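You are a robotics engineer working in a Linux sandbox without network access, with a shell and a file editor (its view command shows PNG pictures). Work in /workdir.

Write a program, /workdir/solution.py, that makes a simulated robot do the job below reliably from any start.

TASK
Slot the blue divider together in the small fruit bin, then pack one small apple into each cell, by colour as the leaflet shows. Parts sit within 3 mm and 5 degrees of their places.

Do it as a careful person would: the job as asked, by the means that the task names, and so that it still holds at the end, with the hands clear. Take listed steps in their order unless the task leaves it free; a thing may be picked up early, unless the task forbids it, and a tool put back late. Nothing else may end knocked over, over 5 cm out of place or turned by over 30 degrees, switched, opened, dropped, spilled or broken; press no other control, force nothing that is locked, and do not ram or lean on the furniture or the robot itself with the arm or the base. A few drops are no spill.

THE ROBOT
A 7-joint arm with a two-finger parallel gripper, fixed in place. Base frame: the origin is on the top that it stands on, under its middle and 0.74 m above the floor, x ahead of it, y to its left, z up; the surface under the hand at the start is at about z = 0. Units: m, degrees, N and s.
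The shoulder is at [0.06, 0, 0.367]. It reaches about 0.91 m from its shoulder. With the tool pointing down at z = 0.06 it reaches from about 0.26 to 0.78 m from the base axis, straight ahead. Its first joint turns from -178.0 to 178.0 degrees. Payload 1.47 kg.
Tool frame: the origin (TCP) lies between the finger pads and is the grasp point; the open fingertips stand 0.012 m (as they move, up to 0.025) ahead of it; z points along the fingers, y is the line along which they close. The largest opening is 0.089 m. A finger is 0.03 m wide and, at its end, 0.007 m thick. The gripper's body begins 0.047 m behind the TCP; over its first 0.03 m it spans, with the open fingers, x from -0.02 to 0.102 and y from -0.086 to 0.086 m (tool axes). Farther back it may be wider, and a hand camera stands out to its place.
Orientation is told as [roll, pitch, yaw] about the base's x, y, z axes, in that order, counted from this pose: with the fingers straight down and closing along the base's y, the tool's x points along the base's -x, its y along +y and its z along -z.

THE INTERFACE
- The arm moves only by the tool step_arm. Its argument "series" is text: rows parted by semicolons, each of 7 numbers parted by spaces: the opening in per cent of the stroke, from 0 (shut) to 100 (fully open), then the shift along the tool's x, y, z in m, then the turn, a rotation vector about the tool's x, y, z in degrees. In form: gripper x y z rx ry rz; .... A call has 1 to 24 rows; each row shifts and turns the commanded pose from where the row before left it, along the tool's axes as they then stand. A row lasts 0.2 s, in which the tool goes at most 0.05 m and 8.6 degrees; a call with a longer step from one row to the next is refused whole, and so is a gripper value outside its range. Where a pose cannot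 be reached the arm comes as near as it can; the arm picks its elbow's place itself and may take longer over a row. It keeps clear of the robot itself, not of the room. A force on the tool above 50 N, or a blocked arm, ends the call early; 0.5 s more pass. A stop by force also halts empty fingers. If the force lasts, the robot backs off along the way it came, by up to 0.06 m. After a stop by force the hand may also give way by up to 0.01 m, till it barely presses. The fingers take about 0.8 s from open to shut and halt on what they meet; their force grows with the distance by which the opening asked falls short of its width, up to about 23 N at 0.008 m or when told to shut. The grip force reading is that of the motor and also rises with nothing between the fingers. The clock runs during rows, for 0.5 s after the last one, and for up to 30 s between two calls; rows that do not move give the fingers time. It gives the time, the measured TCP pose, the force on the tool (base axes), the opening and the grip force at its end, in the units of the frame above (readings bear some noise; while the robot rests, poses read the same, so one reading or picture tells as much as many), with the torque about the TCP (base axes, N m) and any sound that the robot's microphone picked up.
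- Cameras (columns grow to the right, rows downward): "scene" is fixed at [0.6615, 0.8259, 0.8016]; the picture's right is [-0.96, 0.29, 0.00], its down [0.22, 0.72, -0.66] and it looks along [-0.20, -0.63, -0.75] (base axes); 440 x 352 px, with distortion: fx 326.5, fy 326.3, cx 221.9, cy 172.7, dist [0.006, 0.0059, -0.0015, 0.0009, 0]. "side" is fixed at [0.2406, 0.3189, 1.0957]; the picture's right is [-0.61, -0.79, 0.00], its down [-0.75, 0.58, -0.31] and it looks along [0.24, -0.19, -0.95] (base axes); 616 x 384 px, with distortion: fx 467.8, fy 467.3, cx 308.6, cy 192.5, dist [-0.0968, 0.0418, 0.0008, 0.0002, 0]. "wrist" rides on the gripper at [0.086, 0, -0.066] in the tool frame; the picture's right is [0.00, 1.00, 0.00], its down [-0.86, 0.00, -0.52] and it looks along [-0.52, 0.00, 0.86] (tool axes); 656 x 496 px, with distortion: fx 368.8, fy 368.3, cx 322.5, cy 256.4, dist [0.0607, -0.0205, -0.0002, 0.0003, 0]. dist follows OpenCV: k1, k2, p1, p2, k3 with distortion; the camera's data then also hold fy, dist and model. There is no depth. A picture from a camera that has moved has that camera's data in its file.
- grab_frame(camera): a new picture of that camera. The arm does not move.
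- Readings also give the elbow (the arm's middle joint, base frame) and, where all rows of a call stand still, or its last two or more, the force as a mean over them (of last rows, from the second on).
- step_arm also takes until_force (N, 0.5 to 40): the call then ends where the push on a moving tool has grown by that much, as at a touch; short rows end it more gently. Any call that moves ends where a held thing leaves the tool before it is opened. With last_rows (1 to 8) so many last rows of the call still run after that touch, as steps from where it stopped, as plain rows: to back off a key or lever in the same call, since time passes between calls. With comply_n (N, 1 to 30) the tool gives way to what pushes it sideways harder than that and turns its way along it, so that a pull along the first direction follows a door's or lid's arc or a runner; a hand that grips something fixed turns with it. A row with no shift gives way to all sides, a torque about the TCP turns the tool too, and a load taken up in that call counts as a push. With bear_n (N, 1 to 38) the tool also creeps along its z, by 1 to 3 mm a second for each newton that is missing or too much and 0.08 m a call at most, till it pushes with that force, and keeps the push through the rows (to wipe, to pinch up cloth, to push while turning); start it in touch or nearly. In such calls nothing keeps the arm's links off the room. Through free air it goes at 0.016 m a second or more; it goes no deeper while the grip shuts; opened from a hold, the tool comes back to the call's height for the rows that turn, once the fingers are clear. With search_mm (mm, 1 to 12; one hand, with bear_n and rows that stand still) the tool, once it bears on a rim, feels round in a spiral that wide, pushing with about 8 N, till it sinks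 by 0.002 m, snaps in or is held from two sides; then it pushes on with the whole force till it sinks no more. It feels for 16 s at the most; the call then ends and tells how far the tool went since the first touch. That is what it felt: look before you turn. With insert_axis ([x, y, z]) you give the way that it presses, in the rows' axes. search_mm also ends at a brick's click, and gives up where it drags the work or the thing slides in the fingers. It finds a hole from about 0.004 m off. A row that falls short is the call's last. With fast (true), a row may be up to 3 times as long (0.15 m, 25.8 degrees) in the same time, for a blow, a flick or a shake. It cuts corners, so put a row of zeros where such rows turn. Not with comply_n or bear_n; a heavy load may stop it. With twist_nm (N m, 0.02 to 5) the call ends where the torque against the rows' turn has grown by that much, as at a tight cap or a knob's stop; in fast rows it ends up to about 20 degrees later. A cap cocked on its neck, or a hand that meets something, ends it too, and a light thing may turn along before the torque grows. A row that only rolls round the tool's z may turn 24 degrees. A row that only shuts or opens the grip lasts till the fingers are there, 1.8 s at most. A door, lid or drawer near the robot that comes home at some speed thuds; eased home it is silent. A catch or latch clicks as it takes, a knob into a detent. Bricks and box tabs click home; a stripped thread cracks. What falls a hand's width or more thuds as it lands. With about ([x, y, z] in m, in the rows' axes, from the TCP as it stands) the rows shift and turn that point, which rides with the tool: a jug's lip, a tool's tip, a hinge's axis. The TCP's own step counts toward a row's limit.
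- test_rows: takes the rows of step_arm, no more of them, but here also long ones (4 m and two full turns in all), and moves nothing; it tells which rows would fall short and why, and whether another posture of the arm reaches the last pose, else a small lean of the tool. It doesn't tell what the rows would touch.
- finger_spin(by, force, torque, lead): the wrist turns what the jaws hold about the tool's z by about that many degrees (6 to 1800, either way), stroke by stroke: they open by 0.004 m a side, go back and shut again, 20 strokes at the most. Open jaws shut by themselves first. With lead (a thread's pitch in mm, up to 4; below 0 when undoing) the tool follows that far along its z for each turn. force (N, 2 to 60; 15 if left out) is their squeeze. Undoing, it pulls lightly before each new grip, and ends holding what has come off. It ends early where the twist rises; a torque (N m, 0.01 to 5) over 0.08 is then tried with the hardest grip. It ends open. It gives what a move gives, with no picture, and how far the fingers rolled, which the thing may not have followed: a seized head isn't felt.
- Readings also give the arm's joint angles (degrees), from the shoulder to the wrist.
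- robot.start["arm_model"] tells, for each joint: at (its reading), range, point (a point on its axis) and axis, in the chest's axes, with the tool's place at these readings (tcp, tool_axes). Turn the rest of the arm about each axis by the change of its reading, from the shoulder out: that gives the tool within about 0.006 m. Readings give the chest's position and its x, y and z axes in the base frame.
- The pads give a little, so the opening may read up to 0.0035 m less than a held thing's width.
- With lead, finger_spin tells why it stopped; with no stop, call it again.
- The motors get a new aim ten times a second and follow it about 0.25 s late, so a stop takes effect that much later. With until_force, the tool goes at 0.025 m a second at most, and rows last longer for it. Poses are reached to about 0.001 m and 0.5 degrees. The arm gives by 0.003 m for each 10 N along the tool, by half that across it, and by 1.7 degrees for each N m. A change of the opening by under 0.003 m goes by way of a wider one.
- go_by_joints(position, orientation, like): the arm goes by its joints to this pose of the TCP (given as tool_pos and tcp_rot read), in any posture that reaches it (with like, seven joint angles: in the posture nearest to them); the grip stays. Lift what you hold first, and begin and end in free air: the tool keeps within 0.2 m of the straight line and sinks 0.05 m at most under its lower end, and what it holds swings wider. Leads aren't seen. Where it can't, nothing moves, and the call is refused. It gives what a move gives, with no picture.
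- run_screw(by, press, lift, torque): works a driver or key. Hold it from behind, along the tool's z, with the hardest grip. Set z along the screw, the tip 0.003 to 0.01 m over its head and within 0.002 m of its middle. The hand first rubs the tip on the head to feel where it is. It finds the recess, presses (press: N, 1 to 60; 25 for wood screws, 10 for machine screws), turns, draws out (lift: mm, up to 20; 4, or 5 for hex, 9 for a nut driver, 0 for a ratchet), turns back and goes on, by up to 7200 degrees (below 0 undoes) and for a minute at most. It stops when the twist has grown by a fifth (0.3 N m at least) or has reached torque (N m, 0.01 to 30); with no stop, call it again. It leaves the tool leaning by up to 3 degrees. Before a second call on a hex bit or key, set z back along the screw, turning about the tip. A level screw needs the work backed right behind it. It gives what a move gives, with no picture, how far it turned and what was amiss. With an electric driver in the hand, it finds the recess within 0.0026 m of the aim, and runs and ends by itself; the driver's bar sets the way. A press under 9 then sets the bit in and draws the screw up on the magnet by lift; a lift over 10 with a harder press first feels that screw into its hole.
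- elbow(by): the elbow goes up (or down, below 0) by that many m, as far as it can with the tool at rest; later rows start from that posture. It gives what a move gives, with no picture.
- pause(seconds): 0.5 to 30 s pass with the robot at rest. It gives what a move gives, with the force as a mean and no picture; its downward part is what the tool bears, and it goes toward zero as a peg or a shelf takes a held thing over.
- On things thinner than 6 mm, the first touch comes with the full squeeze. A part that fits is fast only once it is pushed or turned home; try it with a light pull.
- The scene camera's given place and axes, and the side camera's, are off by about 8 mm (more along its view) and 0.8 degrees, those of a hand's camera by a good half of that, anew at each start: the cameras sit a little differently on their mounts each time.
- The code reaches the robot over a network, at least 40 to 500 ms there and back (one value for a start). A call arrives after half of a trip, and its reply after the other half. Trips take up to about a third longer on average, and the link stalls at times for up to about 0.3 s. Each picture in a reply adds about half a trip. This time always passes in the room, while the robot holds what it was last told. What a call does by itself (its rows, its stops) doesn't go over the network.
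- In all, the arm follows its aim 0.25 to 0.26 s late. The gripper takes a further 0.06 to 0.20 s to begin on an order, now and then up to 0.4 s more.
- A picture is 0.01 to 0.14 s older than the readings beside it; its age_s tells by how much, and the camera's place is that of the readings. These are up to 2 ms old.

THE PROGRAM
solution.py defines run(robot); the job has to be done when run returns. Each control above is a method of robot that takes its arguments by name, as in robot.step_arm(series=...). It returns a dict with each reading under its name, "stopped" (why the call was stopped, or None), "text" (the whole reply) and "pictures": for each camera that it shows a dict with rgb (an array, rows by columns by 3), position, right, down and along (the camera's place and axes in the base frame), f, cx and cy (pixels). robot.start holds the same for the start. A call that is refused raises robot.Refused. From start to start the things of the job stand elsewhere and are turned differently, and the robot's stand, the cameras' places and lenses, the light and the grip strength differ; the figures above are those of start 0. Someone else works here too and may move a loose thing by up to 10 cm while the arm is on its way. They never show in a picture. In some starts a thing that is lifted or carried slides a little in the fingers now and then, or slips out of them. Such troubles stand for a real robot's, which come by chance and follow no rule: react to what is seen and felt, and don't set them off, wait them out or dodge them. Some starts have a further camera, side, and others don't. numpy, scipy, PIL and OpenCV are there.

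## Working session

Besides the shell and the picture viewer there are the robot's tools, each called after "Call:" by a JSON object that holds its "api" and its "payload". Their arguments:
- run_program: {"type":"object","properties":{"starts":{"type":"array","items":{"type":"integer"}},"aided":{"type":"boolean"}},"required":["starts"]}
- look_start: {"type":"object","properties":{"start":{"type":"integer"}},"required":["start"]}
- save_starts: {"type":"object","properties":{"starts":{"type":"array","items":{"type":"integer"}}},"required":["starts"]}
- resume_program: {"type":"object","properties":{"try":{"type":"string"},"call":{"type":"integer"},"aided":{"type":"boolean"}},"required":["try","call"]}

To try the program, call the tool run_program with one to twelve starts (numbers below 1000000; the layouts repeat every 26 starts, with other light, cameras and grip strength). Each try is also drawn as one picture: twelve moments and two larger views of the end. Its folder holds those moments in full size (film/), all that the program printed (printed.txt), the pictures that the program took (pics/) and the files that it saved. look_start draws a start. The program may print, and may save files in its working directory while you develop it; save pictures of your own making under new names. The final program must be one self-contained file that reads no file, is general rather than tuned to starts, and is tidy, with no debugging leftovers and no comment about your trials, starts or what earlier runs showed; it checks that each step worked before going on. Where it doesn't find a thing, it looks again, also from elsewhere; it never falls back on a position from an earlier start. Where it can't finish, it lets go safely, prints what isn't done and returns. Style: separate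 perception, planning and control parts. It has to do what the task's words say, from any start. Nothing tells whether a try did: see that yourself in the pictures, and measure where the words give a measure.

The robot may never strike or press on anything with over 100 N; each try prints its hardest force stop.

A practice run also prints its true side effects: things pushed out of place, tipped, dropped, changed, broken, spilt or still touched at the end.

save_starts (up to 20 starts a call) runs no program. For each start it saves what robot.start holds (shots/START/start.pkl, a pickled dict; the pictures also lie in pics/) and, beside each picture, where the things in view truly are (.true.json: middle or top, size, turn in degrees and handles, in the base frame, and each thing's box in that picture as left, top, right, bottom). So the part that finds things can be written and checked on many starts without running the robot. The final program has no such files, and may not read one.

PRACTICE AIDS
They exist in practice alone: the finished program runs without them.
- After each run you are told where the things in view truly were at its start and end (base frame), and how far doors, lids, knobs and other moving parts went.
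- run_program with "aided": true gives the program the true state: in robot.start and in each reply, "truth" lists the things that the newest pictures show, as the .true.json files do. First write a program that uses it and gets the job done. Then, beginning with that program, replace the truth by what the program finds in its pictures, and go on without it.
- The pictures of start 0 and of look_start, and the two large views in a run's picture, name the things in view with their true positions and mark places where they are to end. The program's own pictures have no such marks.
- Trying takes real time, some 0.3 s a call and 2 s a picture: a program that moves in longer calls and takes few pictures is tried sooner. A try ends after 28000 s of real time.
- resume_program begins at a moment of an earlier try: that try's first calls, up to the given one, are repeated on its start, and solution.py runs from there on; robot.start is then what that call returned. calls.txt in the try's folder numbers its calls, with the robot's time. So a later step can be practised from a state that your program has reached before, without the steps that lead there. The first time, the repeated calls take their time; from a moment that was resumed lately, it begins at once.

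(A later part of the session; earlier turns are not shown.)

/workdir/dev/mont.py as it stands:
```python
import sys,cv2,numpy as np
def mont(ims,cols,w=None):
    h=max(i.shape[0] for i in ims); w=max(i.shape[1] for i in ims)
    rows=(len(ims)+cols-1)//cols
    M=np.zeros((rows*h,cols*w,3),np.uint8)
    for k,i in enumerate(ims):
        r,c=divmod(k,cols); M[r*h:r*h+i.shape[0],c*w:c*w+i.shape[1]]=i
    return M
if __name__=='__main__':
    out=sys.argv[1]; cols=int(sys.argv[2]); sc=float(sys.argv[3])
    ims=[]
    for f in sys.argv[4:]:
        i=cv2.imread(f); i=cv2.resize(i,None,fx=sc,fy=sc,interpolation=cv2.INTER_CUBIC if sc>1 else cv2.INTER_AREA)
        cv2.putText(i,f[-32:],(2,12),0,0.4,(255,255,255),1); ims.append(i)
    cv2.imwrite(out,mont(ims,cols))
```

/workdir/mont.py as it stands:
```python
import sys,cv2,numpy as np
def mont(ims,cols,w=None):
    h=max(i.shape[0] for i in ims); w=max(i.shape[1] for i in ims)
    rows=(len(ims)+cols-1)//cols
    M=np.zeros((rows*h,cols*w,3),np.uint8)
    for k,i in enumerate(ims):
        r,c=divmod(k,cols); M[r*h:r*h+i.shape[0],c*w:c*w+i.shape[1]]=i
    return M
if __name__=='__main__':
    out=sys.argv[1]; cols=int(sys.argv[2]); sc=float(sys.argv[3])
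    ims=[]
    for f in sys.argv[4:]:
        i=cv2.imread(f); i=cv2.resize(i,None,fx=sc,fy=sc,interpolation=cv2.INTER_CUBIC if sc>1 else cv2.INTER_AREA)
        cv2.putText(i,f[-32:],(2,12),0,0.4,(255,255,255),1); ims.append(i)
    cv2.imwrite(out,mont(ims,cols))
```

```bash
cd /workdir && md5sum solution.py final_v2.py && cat dev/score.py && cat > /tmp/r046.txt <<'EOF'
208001|.416 -.265 -22|.402 -.301 -22 .375 -.248 -112 .43 -.229 -22 .457 -.282 68|.498 -.299 .528 -.226 .364 -.16 .416 -.265 .388 -.338 .304 -.305 .446 -.194 .469 -.372 .335 -.233
208186|.392 .023 123|.425 .044 -57 .417 -.014 33 .36 .002 -57 .369 .06 33|.328 -.02 .411 .141 .506 -.007 .392 .023 .458 .066 .374 -.094 .344 .097 .279 .055 .441 -.05
208372|.382 -.284 179|.381 -.322 -1 .338 -.282 -91 .383 -.244 -1 .426 -.284 -91|.384 -.205 .47 -.366 .293 -.36 .382 -.284 .382 -.361 .294 -.203 .471 -.285 .472 -.207 .295 -.281
208739|.359 .285 6|.355 .323 6 .402 .289 96 .363 .246 6 .315 .28 96|.367 .207 .264 .354 .438 .373 .359 .284 .35 .361 .456 .215 .272 .277 .277 .198 .448 .296
208922|.29 -.244 -103|.328 -.253 -103 .28 -.286 -13 .252 -.235 -103 .299 -.2 -13|.214 -.227 .388 -.176 .348 -.346 .29 -.242 .366 -.26 .192 -.312 .31 -.157 .235 -.14 .271 -.329
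209106|.429 .058 -40|.405 .028 -40 .396 .086 50 .454 .088 -40 .463 .03 50|.496 .002 .549 .062 .312 .055 .429 .058 .379 -.002 .411 .176 .48 .118 .448 -.059 .362 .115
209289|.583 .12 -135|.611 .092 45 .552 .088 -45 .556 .147 45 .615 .15 -45|.528 .176 .701 .125 .576 .001 .582 .12 .637 .065 .465 .115 .645 .181 .592 .237 .52 .057
209473|.453 .008 -47|.482 .035 -47 .483 -.024 43 .425 -.019 -47 .423 .041 43|.397 -.046 .451 .127 .571 -.001 .453 .008 .51 .062 .457 -.11 .394 .073 .336 .02 .513 -.057
209656|.348 .318 -12|.356 .356 -12 .391 .309 78 .339 .28 -12 .305 .327 78|.261 .336 .246 .261 .45 .377 .347 .317 .364 .394 .418 .223 .332 .241 .278 .414 .435 .301
209840|.471 .091 -134|.499 .064 46 .441 .059 -44 .443 .118 46 .503 .123 -44|.533 .154 .477 .209 .354 .082 .472 .092 .526 .037 .466 -.026 .416 .146 .591 .1 .41 .028
210023|.504 .074 -135|.532 .047 45 .472 .043 -45 .476 .101 45 .535 .105 -45|.448 .129 .622 .081 .499 -.044 .504 .072 .56 .019 .385 .066 .567 .138 .51 .192 .443 .012
EOF
python3 dev/score.py < /tmp/r046.txt; ls runs | grep 046
```

```text
2f15ef5062918d4ca6bfd0d0c1c5121f  solution.py
2f15ef5062918d4ca6bfd0d0c1c5121f  final_v2.py
"""stdin lines: start | bin x y yaw | strips x y z yaw ... | apples x y z ..."""
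import sys; sys.path.insert(0,'/workdir')
from lib import *
for l in sys.stdin:
    if not l.strip(): continue
    n,b,s,a=l.split('|'); b=np.array(b.split(),float); s=np.array(s.split(),float).reshape(-1,3); a=np.array(a.split(),float).reshape(-1,2)
    best=None
    for dy in np.linspace(-0.5,0.5,11):
        B=upright(b[0],b[1],0,b[2]+dy)
        se=[1000*min(level_distance(B.local([*p[:2],0]),t.pose.p) for t in SLOTS) for p in s]
        ye=[abs((p[2]-b[2]+45)%90-45) for p in s]
        ae=[1000*min(level_distance(B.local([*p,0]),cell_middle(c)) for c in CELLS) for p in a]
        cs={cell_at(B.local([*p,0])) for p in a}
        if abs(dy)<1e-6: print(n,'strips',np.round(se,1),'yaw',max(ye),'cells',len(cs),'apples',np.round(ae,1))
208001 strips [0.6 0.6 0.6 0.6] yaw 0.0 cells 9 apples [0.9 0.9 1.  0.  1.4 0.8 1.8 1.3 1.5]
208186 strips [0.4 1.  0.7 1. ] yaw 0.0 cells 9 apples [1.8 1.8 1.4 0.  0.4 0.4 0.2 1.1 1.4]
208372 strips [1.  1.2 1.1 0.8] yaw 0.0 cells 9 apples [0.9 2.3 1.1 0.  1.9 1.5 0.8 0.3 2. ]
208739 strips [0.8 1.  0.2 0.5] yaw 0.0 cells 9 apples [0.2 1.1 1.1 1.  2.1 1.6 1.5 2.3 2.1]
208922 strips [0.2 0.9 0.2 1.4] yaw 0.0 cells 9 apples [0.7 1.8 2.3 2.  1.7 1.8 0.9 1.5 1.4]
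209106 strips [1.1 0.8 0.1 0.4] yaw 0.0 cells 9 apples [1.1 2.  1.1 0.  0.4 1.3 0.6 1.7 0.7]
209289 strips [0.6 0.9 0.8 1.4] yaw 0.0 cells 9 apples [0.7 2.1 1.1 1.  1.5 2.1 1.6 2.1 0.7]
209473 strips [0.6 0.2 0.7 0.8] yaw 0.0 cells 9 apples [1.4 1.3 2.2 0.  0.6 1.1 1.3 1.  0.5]
209656 strips [0.2 0.2 0.9 0.2] yaw 0.0 cells 9 apples [0.7 1.5 1.  1.4 0.7 0.2 0.4 0.9 1.5]
209840 strips [0.1 0.7 0.1 1.5] yaw 0.0 cells 9 apples [0.8 1.  0.8 1.4 1.5 1.1 1.5 2.2 0.7]
210023 strips [0.7 0.9 0.7 0.2] yaw 0.0 cells 9 apples [0.7 0.1 2.1 2.  0.7 1.4 1.6 1.1 1.6]
021_start52046
046_start208001
046_start208186
046_start208372
046_start208555
046_start208739
046_start208922
046_start209106
046_start209289
046_start209473
046_start209656
046_start209840
046_start210023
```

```bash
cd /workdir && ls runs/046_start208555 runs/046_start208555/film && cat runs/046_start208555/printed.txt && cut -c1-170 runs/046_start208555/calls.txt | head -150; ls runs/046_start208555/pics | grep png | tr '\n' ' '
```

```text
runs/046_start208555:
calls.txt
film
film.png
pics
printed.txt
solution.py

runs/046_start208555/film:
00_0s.png
01_27s.png
02_61s.png
03_86s.png
04_111s.png
05_143s.png
06_197s.png
07_247s.png
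08_315s.png
09_381s.png
10_506s.png
11_618s.png
Looking again, because the arm stopped: stopped in row 4: the held thing left the tool; the commanded pose is now the measured one.
Looking again, because the arm stopped: stopped in row 9: the held thing left the tool; the commanded pose is now the measured one.
Stopped, because a long strip was not found. Not done: the divider, packing the apples.
1 0.8 s step_arm
2 2.7 s go_by_joints
3 3.8 s step_arm
4 6.8 s step_arm
5 8.4 s go_by_joints
6 9.6 s step_arm
7 9.7 s grab_frame
8 16.2 s step_arm
9 18.1 s step_arm
10 18.3 s grab_frame
11 21.9 s step_arm
12 23.9 s go_by_joints
13 25.0 s step_arm
14 25.2 s grab_frame
15 27.1 s step_arm
16 27.3 s grab_frame
17 29.6 s step_arm
18 29.8 s grab_frame
19 31.9 s step_arm
20 32.1 s grab_frame
21 37.9 s step_arm
22 39.0 s step_arm
23 39.2 s grab_frame
24 41.3 s step_arm
25 41.5 s grab_frame
26 43.8 s step_arm
27 44.0 s grab_frame
28 46.6 s step_arm
29 46.8 s grab_frame
30 50.0 s step_arm
31 50.2 s grab_frame
32 55.8 s step_arm
33 57.2 s step_arm
34 58.3 s step_arm
35 58.5 s grab_frame
36 61.4 s step_arm
37 62.9 s step_arm
38 66.7 s step_arm
39 68.2 s step_arm
40 69.1 s step_arm
41 71.5 s step_arm
42 71.7 s grab_frame
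43 74.8 s step_arm
44 75.0 s grab_frame
45 78.7 s step_arm
46 80.3 s step_arm
47 81.4 s step_arm
48 82.5 s step_arm
49 82.7 s grab_frame
50 85.5 s step_arm
51 87.2 s step_arm
52 90.9 s step_arm
53 93.2 s step_arm
54 93.4 s grab_frame
55 94.8 s step_arm
56 95.9 s step_arm
57 97.6 s step_arm
58 99.9 s step_arm
59 102.0 s step_arm
60 104.1 s step_arm
61 106.2 s step_arm
62 108.3 s step_arm
63 110.5 s step_arm
64 112.7 s step_arm
65 114.5 s step_arm
66 116.6 s step_arm
67 119.9 s step_arm
68 121.2 s step_arm
69 122.7 s step_arm
70 125.4 s step_arm
71 127.2 s step_arm
72 128.7 s go_by_joints
73 129.8 s step_arm
74 130.0 s grab_frame
75 133.7 s step_arm
76 137.2 s step_arm
77 138.7 s step_arm
78 140.0 s step_arm
79 143.2 s step_arm
80 145.0 s go_by_joints
81 146.1 s step_arm
82 146.3 s grab_frame
83 151.2 s step_arm
84 152.5 s step_arm
85 153.6 s step_arm
86 153.8 s grab_frame
87 156.6 s step_arm
88 158.3 s step_arm
89 163.8 s step_arm
90 164.7 s step_arm
91 167.2 s step_arm
92 168.1 s step_arm
93 170.3 s step_arm
94 172.1 s go_by_joints
95 173.2 s step_arm
96 173.4 s grab_frame
97 175.5 s step_arm
98 175.8 s grab_frame
99 178.0 s step_arm
100 178.2 s grab_frame
101 180.9 s step_arm
102 182.3 s go_by_joints
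103 183.4 s step_arm
104 183.6 s grab_frame
105 186.9 s step_arm
106 188.3 s go_by_joints
107 189.4 s step_arm
108 189.6 s grab_frame
109 196.7 s step_arm
110 197.9 s step_arm
111 199.1 s step_arm
112 203.8 s step_arm
113 205.7 s step_arm
114 209.2 s step_arm
115 212.5 s step_arm
116 212.7 s grab_frame
117 214.5 s step_arm
118 215.6 s step_arm
119 216.7 s step_arm
120 219.5 s step_arm
121 220.6 s step_arm
122 221.9 s step_arm
123 224.7 s step_arm
124 226.9 s step_arm
125 227.1 s grab_frame
126 229.1 s step_arm
127 229.3 s grab_frame
128 231.3 s step_arm
129 231.6 s grab_frame
130 234.3 s step_arm
131 234.5 s grab_frame
132 237.2 s step_arm
133 237.4 s grab_frame
134 241.9 s step_arm
135 243.2 s go_by_joints
136 244.3 s step_arm
137 244.5 s grab_frame
138 246.8 s step_arm
139 247.0 s grab_frame
140 249.1 s step_arm
141 250.5 s go_by_joints
142 251.6 s step_arm
143 251.8 s grab_frame
144 255.1 s step_arm
145 256.4 s go_by_joints
146 257.5 s step_arm
147 257.8 s grab_frame
148 262.1 s step_arm
149 262.3 s grab_frame
150 265.0 s step_arm
000_scene.png 000_side.png 000_wrist.png 008_wrist.png 012_wrist.png 017_wrist.png 020_wrist.png 022_wrist.png 024_wrist.png 028_wrist.png 030_wrist.png 033_wrist.png 035_wrist.png 038_wrist.png 043_wrist.png 052_wrist.png 055_wrist.png 061_wrist.png 068_wrist.png 093_wrist.png 103_wrist.png 108_wrist.png 120_wrist.png 122_wrist.png 124_wrist.png 129_wrist.png 133_wrist.png 143_wrist.png 153_wrist.png 155_wrist.png 157_wrist.png 160_wrist.png 162_wrist.png 166_wrist.png 169_wrist.png 173_wrist.png 177_wrist.png 180_wrist.png 182_wrist.png 184_wrist.png 186_wrist.png 188_wrist.png 191_wrist.png 193_wrist.png 195_wrist.png 197_wrist.png 199_wrist.png 201_wrist.png 204_wrist.png 208_wrist.png 210_wrist.png 212_wrist.png 214_wrist.png 217_wrist.png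 219_wrist.png 221_wrist.png 223_wrist.png 225_wrist.png 227_wrist.png 230_wrist.png 232_wrist.png 234_wrist.png 235_scene.png 237_wrist.png 239_wrist.png 243_wrist.png 245_wrist.png 247_wrist.png 250_wrist.png 252_wrist.png 254_wrist.png 255_side.png 257_wrist.png 259_wrist.png 261_wrist.png 264_wrist.png 266_wrist.png 268_wrist.png 270_wrist.png 272_wrist.png 274_wrist.png 277_wrist.png 279_wrist.png 281_wrist.png 283_wrist.png 285_wrist.png 287_wrist.png 289_wrist.png 291_wrist.png 296_wrist.png 298_wrist.png 300_wrist.png 302_wrist.png 304_wrist.png 306_wrist.png 308_wrist.png 311_wrist.png 313_wrist.png 317_wrist.png 319_wrist.png 321_wrist.png 323_wrist.png 326_wrist.png 328_wrist.png 330_wrist.png 332_wrist.png 334_wrist.png 338_wrist.png 343_wrist.png 345_wrist.png 347_wrist.png 349_wrist.png 351_wrist.png 353_wrist.png 355_wrist.png 357_wrist.png 362_wrist.png 364_wrist.png 366_wrist.png 368_wrist.png 372_wrist.png 374_wrist.png 376_wrist.png 378_wrist.png 381_wrist.png 383_wrist.png 385_wrist.png 387_wrist.png 389_wrist.png 391_wrist.png 393_wrist.png 395_wrist.png 397_wrist.png 400_wrist.png 402_wrist.png 404_wrist.png 406_wrist.png 410_wrist.png 412_wrist.png 
```

View /workdir/runs/046_start208555/film.png

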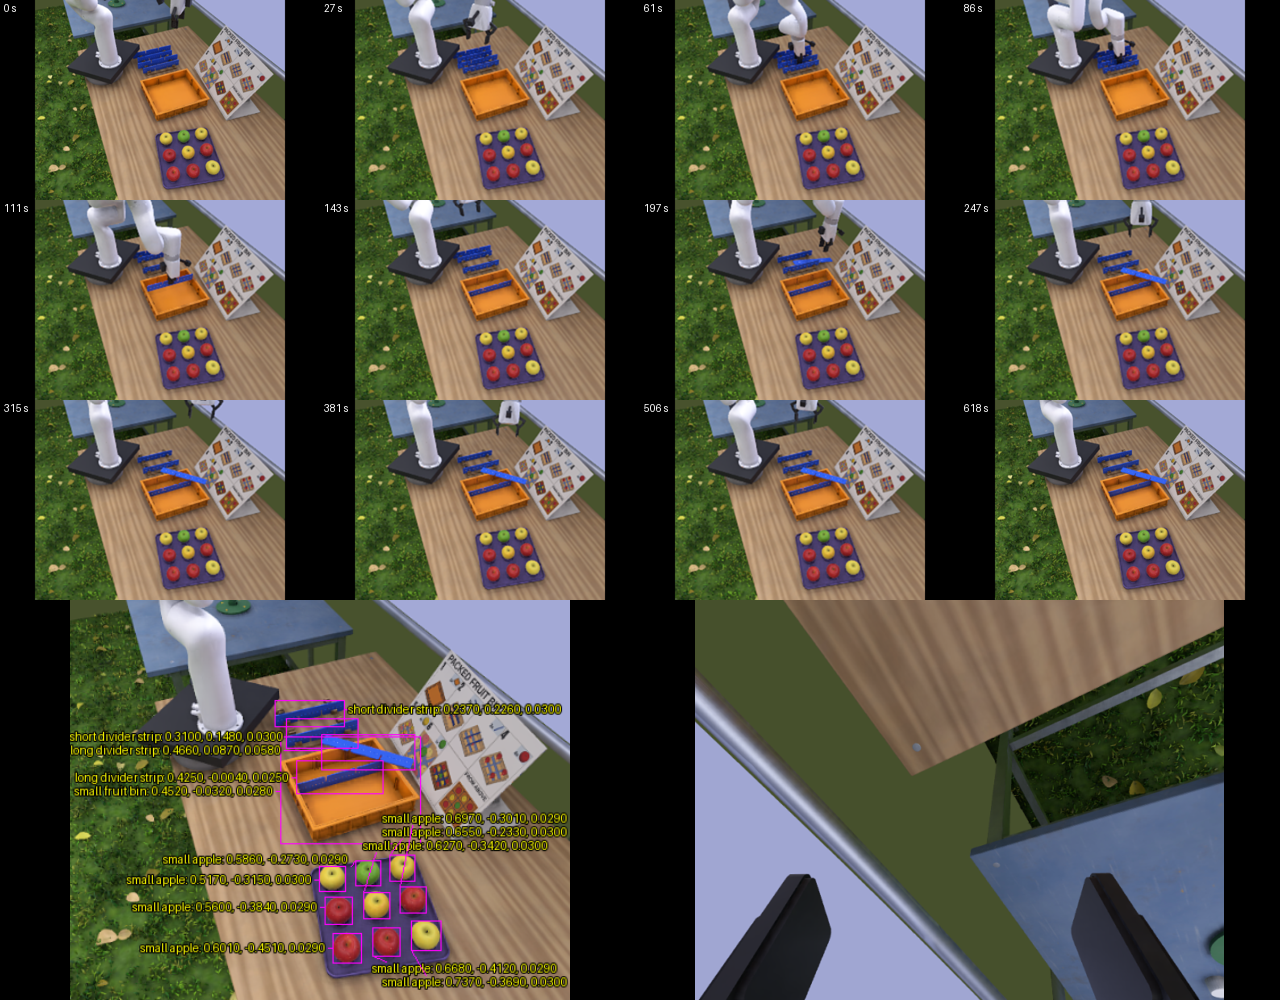

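```bash
cd /workdir && cat lib.py show.py | head -80; sed -n 150,330p runs/046_start208555/calls.txt | grep -n -v -E "step_arm|grab_frame|go_by" | head; ls runs/046_start208555/pics/*.json | head -3; cat runs/046_start208555/pics/153_wrist.json
```

```text
"""offline helpers"""
import glob,json,cv2,numpy as np,pickle
np.set_printoptions(precision=4,suppress=True,linewidth=200)
src="".join(open(f).read() for f in sorted(glob.glob('/workdir/src/[0-8]*.py')))
def note(*a): print(*a)
exec(compile(src,'sol','exec'),globals())
def pic(run,n,cam='wrist'):
    f=glob.glob(f'/workdir/runs/{run}*/pics/{n:03d}_{cam}.png')[0]
    d=json.load(open(f[:-3]+'json')); d['rgb']=cv2.imread(f)[...,::-1].copy(); return d
def start(s): return pickle.load(open(f'/workdir/shots/{s}/start.pkl','rb'))
def picfile(run,call):
    d=glob.glob(f'/workdir/runs/{run}')[0]
    g=[int(l.split()[0]) for l in open(d+'/calls.txt') if 'grab_frame' in l]
    fs=sorted([f for f in glob.glob(d+'/pics/*.png') if '/000_' not in f],key=lambda f:int(f.split('/')[-1].split('_')[0]))
    g=g[len(g)-len(fs):]
    return fs[max(i for i,c in enumerate(g) if c<=call)]
def shot(run,call):
    f=picfile(run,call); d=json.load(open(f[:-3]+'json')); d['rgb']=cv2.imread(f)[...,::-1].copy(); return d
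def mount_of(run):
    l=[l for l in open(f'/workdir/runs/{run}/log.txt') if '] bin [' in l][0]
    import re; p=re.findall(r'\[([^\[\]]*)\]',l); h=float(l.split(']')[2].split('[')[0])
    return upright(*np.array(p[1].split(),float),h), np.array(p[2].split(),float)
def view(run,call): return View(shot(run,call),mount_of(run)[1])
"""show.py cols scale run:call,call ..."""
import sys,subprocess
from lib import picfile
fs=[picfile(a.split(':')[0],int(c)) for a in sys.argv[3:] for c in a.split(':')[1].split(',')]
subprocess.run(['python3','/workdir/mont.py','/tmp/m.png',sys.argv[1],sys.argv[2]]+fs)
runs/046_start208555/pics/000_scene.json
runs/046_start208555/pics/000_side.json
runs/046_start208555/pics/000_wrist.json
{"position": [0.4512, -0.0318, 0.3629], "right": [-0.5721, -0.8202, 0.0018], "down": [-0.8098, 0.5652, 0.157], "along": [-0.1298, 0.0883, -0.9876], "f": 368.8, "cx": 322.5, "cy": 256.4, "fy": 368.3, "dist": [0.0607, -0.0205, -0.0002, 0.0003, 0], "model": "radial", "age_s": 0.038}
```

```bash
cd /workdir && P=runs/046_start208555/pics; python3 mont.py /tmp/m.png 4 0.5 $P/103_wrist.png $P/108_wrist.png $P/120_wrist.png $P/122_wrist.png $P/124_wrist.png $P/129_wrist.png $P/133_wrist.png $P/143_wrist.png $P/153_wrist.png $P/155_wrist.png $P/157_wrist.png $P/160_wrist.png $P/162_wrist.png $P/166_wrist.png $P/169_wrist.png $P/173_wrist.png
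```

```text
(no output)
```

View /tmp/m.png

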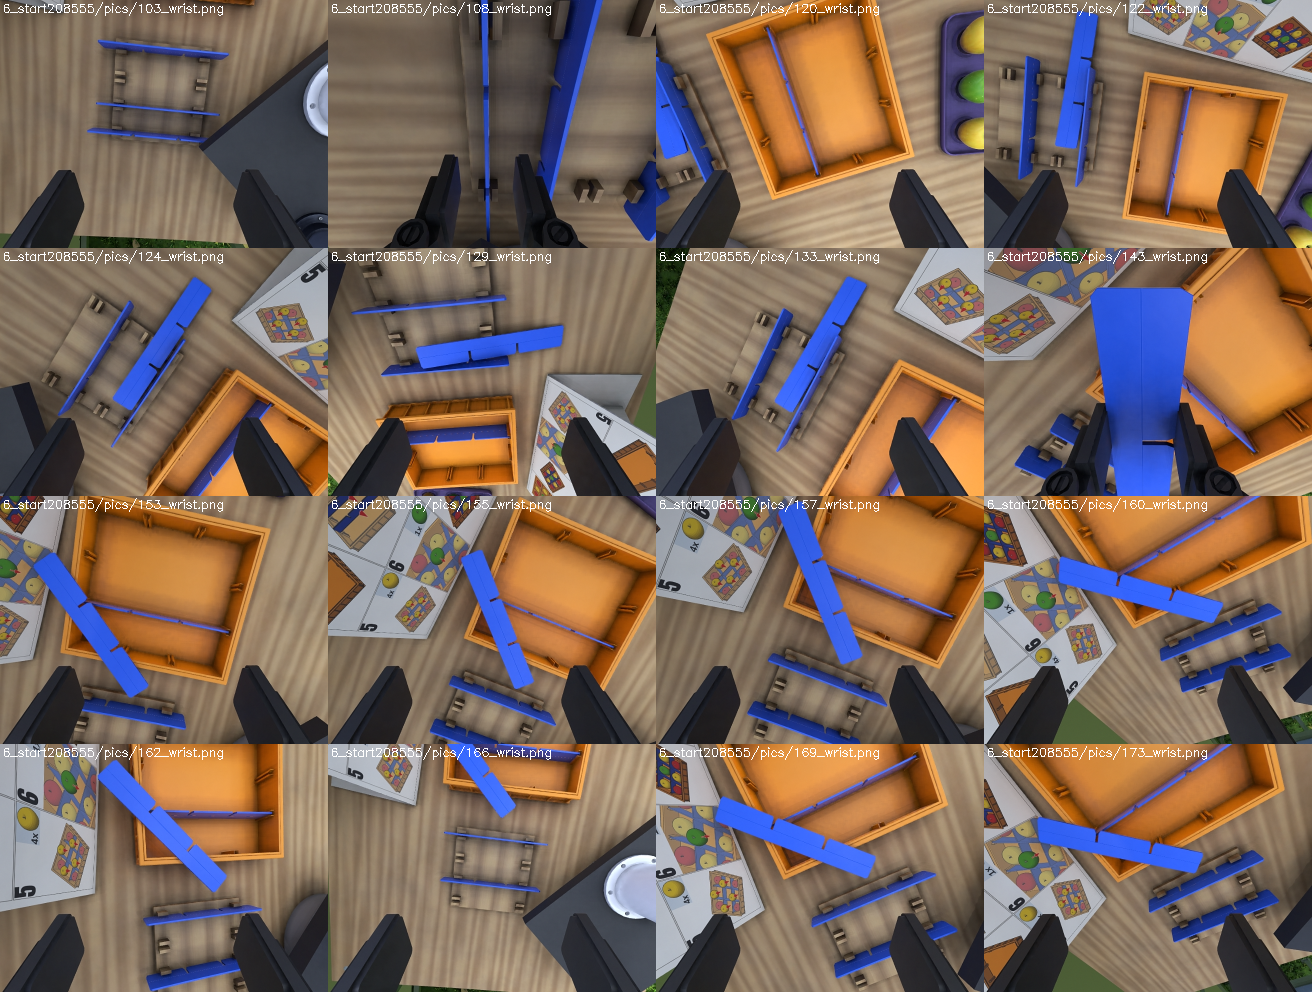

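```bash
cd /workdir && wc -l src/*.py && grep -n "^def \|^class \|    def " src/10_see.py src/40_job.py src/20_plan.py | cut -c1-150
```

```text
   216 src/00_head.py
   686 src/10_see.py
   590 src/20_plan.py
   115 src/30_move.py
   702 src/40_job.py
    63 src/90_dev.py
  2372 total
src/10_see.py:10:def colour_mask(rgb, colour):
src/10_see.py:31:class View:
src/10_see.py:34:    def __init__(self, picture, mount=None):
src/10_see.py:46:    def set_mount(self, mount):
src/10_see.py:49:    def mask(self, colour):
src/10_see.py:54:    def project(self, points):
src/10_see.py:64:    def rays(self, pixels):
src/10_see.py:69:    def on_level(self, pixels, z):
src/10_see.py:74:    def inside(self, pixels, margin=0):
src/10_see.py:77:    def unbent(self, points):
src/10_see.py:83:    def plate(self):
src/10_see.py:91:    def pixels_per_metre(self, point):
src/10_see.py:94:    def share(self, colour, points):
src/10_see.py:101:def sample(image, pixels):
src/10_see.py:106:def blobs(mask, least_area):
src/10_see.py:114:def find_edges(view, channel, pixels, normals, reach, least_step):
src/10_see.py:130:def main_axis(points):
src/10_see.py:134:class Outline:
src/10_see.py:140:    def __init__(self, view, pixels, hidden, grow=0.0):
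src/10_see.py:152:    def errors(self, corners):
src/10_see.py:157:    def border_errors(self, corners):
src/10_see.py:167:def spot_bin(view):
src/10_see.py:186:def align_on_bin(view, bin_pose):
src/10_see.py:193:    def errors(mount):
src/10_see.py:201:def rim_edges(view, pose, reach):
src/10_see.py:229:def rim_errors(view, pose, edges):
src/10_see.py:234:def rim_is_matched(view, pose, edges):
src/10_see.py:239:def bin_is_there(view, pose):
src/10_see.py:246:def fit_bin(view, guess):
src/10_see.py:250:    def pose_of(v):
src/10_see.py:261:def calibrate_on_bin(views, guess):
src/10_see.py:267:    def mounted(v):
src/10_see.py:272:    def errors(v):
src/10_see.py:289:def saturation(rgb):
src/10_see.py:293:def sheet_samples():
src/10_see.py:305:class LeafletMatch:
src/10_see.py:308:    def __init__(self, view):
src/10_see.py:314:    def scores(self, places, every=1):
src/10_see.py:325:def spot_leaflet(view, around, reach):
src/10_see.py:344:def sheet_colour(view, leaflet, place, radius):
src/10_see.py:352:def read_leaflet(view, leaflet):
src/10_see.py:362:def behind_leaflet(view, leaflet, point):
src/10_see.py:375:def spot_colour(view, colour, z, keep):
src/10_see.py:389:def blue_outline(view, pixels, hidden):
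src/10_see.py:400:def blue_patches(view, hidden):
src/10_see.py:408:def notch_contrast(view, strip):
src/10_see.py:418:def fit_strip(outlines, kind, pose_of, guesses, scales):
src/10_see.py:420:    def errors(v, measures=(Outline.errors, Outline.border_errors)):
src/10_see.py:425:    def refine(guess, loss):
src/10_see.py:434:def find_standing_strips(view, floor):
src/10_see.py:436:    def pose_of(v):
src/10_see.py:459:def stray_outline(view, known, slack, bin_pose, keep):
src/10_see.py:461:    def pixels_of(points):
src/10_see.py:478:def stray_place(outline):
src/10_see.py:485:def fit_stray_strip(outlines, kind):
src/10_see.py:490:    def pose_of(v):
src/10_see.py:507:def strip_is_there(view, strip):
src/10_see.py:509:    def edge(along, across):
src/10_see.py:523:def strip_is_gone(view, strip):
src/10_see.py:530:def slot_is_filled(view, bin_pose, slot):
src/10_see.py:542:def chroma(rgb):
src/10_see.py:547:def cone(axis, half_angle, count=72):
src/10_see.py:555:def fit_cone(rays, axis, half_angle):
src/10_see.py:563:def fit_ball(view, colour, middle):
src/10_see.py:588:def best_loop(gains, stiffness):
src/10_see.py:602:def trace_ball(view, axis, half_angle):
src/10_see.py:613:def measure_apple(view, colour, guess, finely=False):
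src/10_see.py:636:def apple_is_there(view, apple):
src/10_see.py:642:def cell_is_empty(view, bin_pose, cell):
src/10_see.py:648:def find_apples(view, z):
src/10_see.py:674:def stands_out(view, apple):
src/40_job.py:14:class Scout:
src/40_job.py:17:    def __init__(self, robot, arm, planner):
src/40_job.py:28:    def travel(self, goal):
src/40_job.py:41:    def get_ready(self):
src/40_job.py:47:    def look(self, camera="wrist"):
src/40_job.py:50:    def look_at(self, target, distance, near=None, **wishes):
src/40_job.py:61:    def straighten_elbow(self, here):
src/40_job.py:74:    def wide_views(self, last_place):
src/40_job.py:88:    def locate(self, what, places, spot, measure):
src/40_job.py:103:    def survey(self):
src/40_job.py:118:    def align_fixed_cameras(self):
src/40_job.py:122:    def bin_places(self, view):
src/40_job.py:126:    def rough_bin(self, place):
src/40_job.py:129:    def calibrate(self, place):
src/40_job.py:144:    def leaflet_places(self, view):
src/40_job.py:148:    def study_leaflet(self, rough):
src/40_job.py:158:    def inspect_bin(self):
src/40_job.py:159:        def measure(place):
src/40_job.py:171:    def packed_apples(self):
src/40_job.py:180:    def apples_by_cell(self, view):
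src/40_job.py:185:    def packed_apple(self, apple):
src/40_job.py:190:    def in_bin(self, points):
src/40_job.py:193:    def on_leaflet(self, view, point):
src/40_job.py:196:    def strips_in_place(self):
src/40_job.py:199:    def fixtures(self):
src/40_job.py:205:    def clutter(self):
src/40_job.py:212:    def racked_strips(self, view):
src/40_job.py:228:    def forget_strip(self, strip):
src/40_job.py:231:    def stray_strip(self, kind, view, place):
src/40_job.py:233:        def outline(view, place, reach, slack):
src/40_job.py:234:            def keep(point):
src/40_job.py:253:    def find_strip(self, kind):
src/40_job.py:255:        def spot(view):
src/40_job.py:256:            def keep(points):
src/40_job.py:263:        def measure(place):
src/40_job.py:282:    def loose_apples(self, view):
src/40_job.py:291:    def forget_apple_at(self, place):
src/40_job.py:294:    def find_apple(self, colour):
src/40_job.py:296:        def nearest_first(apples):
src/40_job.py:300:        def measure(place):
src/40_job.py:317:class Job:
src/40_job.py:320:    def __init__(self, robot):
src/40_job.py:328:    def do(self):
src/40_job.py:336:    def attempt(self, step, *arguments):
src/40_job.py:348:    def approach(self, grasp):
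src/40_job.py:354:    def pick_up(self, thing, grasp, points, least_width, most_width):
src/40_job.py:369:    def holding(self):
src/40_job.py:372:    def release(self, opening):
src/40_job.py:377:    def lift_clear(self):
src/40_job.py:380:    def let_go(self):
src/40_job.py:394:    def carry_to(self, placing):
src/40_job.py:412:    def drag(self, spot, shift):
src/40_job.py:425:    def build_divider(self):
src/40_job.py:433:    def fill_slot(self, slot):
src/40_job.py:452:    def take_racked_strip(self, strip, slot):
src/40_job.py:460:    def take_stray_strip(self, strip, slot):
src/40_job.py:472:    def renew_grip(self, kind):
src/40_job.py:485:    def pinch_strip(self, strip, grasp):
src/40_job.py:490:    def lay_strip_on_corner(self, strip, slot):
src/40_job.py:515:    def insert_strip(self, slot):
src/40_job.py:535:    def thread_strip(self, goal, slot):
src/40_job.py:558:    def press_home(self, slot):
src/40_job.py:575:    def pack_apples(self, plan, order):
src/40_job.py:582:    def pack_next_apple(self, plan, cells, moves):
src/40_job.py:605:    def review_cells(self):
src/40_job.py:620:    def take_loose_apple(self, colour, cell):
src/40_job.py:637:    def take_packed_apple(self, apple, source, cell):
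src/40_job.py:653:    def grasp_apple(self, grasp):
src/40_job.py:658:    def nudge_apple(self, apple, hold, middle):
src/40_job.py:666:    def set_apple_down(self, cell):
src/40_job.py:677:    def lower_apple(self, goal, opening):
src/40_job.py:690:def run(robot):
src/20_plan.py:18:class Grasp(namedtuple("Grasp", "pose in_hand opening bend", defaults=[np.zeros(3)])):
src/20_plan.py:23:    def near(self):
src/20_plan.py:28:    def high(self):
src/20_plan.py:32:    def lift(self):
src/20_plan.py:36:    def poses(self):
src/20_plan.py:40:def fingertip(opening):
src/20_plan.py:45:def tool_axes(yaw, lean=(0.0, 0.0, 0.0)):
src/20_plan.py:50:def azimuth(point):
src/20_plan.py:54:def in_work_area(points):
src/20_plan.py:58:def to_polar(pose):
src/20_plan.py:68:def wrist_turn(pose):
src/20_plan.py:73:def from_polar(polar):
src/20_plan.py:80:def ready_pose(near):
src/20_plan.py:86:def way_up(bend):
src/20_plan.py:91:def polyline(corners):
src/20_plan.py:96:def finger_boxes(opening):
src/20_plan.py:105:def body_boxes(opening):
src/20_plan.py:115:def box_points(boxes):
src/20_plan.py:120:def finger_edges(opening):
src/20_plan.py:125:def finger_room(pose, opening, cell):
src/20_plan.py:137:def hand_room(poses, opening, clutter):
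src/20_plan.py:149:def strip_hold(offset=0.0, lean=0.0):
src/20_plan.py:156:def between_posts(in_hand):
src/20_plan.py:162:def corner_chords(bin_pose):
src/20_plan.py:168:def apple_hold(lean, offset=0.0):
src/20_plan.py:173:class Kinematics:
src/20_plan.py:180:    def __init__(self, start):
src/20_plan.py:187:    def forward(self, joints):
src/20_plan.py:198:    def solve(self, poses):
src/20_plan.py:216:class Planner:
src/20_plan.py:219:    def __init__(self, start):
src/20_plan.py:225:    def room_distance(self, points):
src/20_plan.py:229:    def leaflet_distance(self, points):
src/20_plan.py:239:    def room_corners(self):
src/20_plan.py:246:    def clearance(self, poses, opening, load=None, travelling=False, floor=LOW_THINGS):
src/20_plan.py:263:    def route(self, start, goal, opening, load=None):
src/20_plan.py:287:    def polar_path(keys):
src/20_plan.py:297:    def posture(self, pose):
src/20_plan.py:301:    def can_swing(self, joints, other_joints):
src/20_plan.py:305:    def cheapest(self, purpose, options, opening, load=None, travelling=False, margin=MARGIN, floor=LOW_THINGS):
src/20_plan.py:318:    def can(plan, *arguments):
src/20_plan.py:325:    def view_pose(self, target, distance, near, facing=UP, lean_cost=0.03, turn_cost=0.012, opening=OPEN, load=None):
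src/20_plan.py:344:    def past_plate(self, points, margin, bends):
src/20_plan.py:349:    def times_tried(self, pose):
src/20_plan.py:354:    def option(self, cost, grasp):
src/20_plan.py:358:    def slide_past_plate(self, strip):
src/20_plan.py:367:    def strip_grasp(self, strip, target):
src/20_plan.py:390:    def scoop_grasp(self, strip, target, clutter):
src/20_plan.py:409:    def edge_grasp(self, strip, clutter):
src/20_plan.py:430:    def freeing_shift(self, strip, clutter):
src/20_plan.py:432:        def obstacles(shift):
src/20_plan.py:448:    def corner_placing(self, strip, in_hand, bin_pose, target, clutter):
src/20_plan.py:462:    def strip_placing(self, in_hand, kind, *targets):
src/20_plan.py:469:    def pressing(self, edge):
src/20_plan.py:478:    def dragging(self, spot, shift):
src/20_plan.py:482:    def apple_grasp(self, apple, others, fixtures, bin_pose, cell):
src/20_plan.py:515:    def cell_grasp(self, apple, bin_pose, source, cell):
src/20_plan.py:537:    def apple_placing(self, in_hand, bin_pose, cell):
src/20_plan.py:550:def strip_relief(push, torque, kind, over_ribs):
src/20_plan.py:569:def is_perched(apple):
src/20_plan.py:573:def next_apple_move(plan, cells, packed, off_middle):
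```

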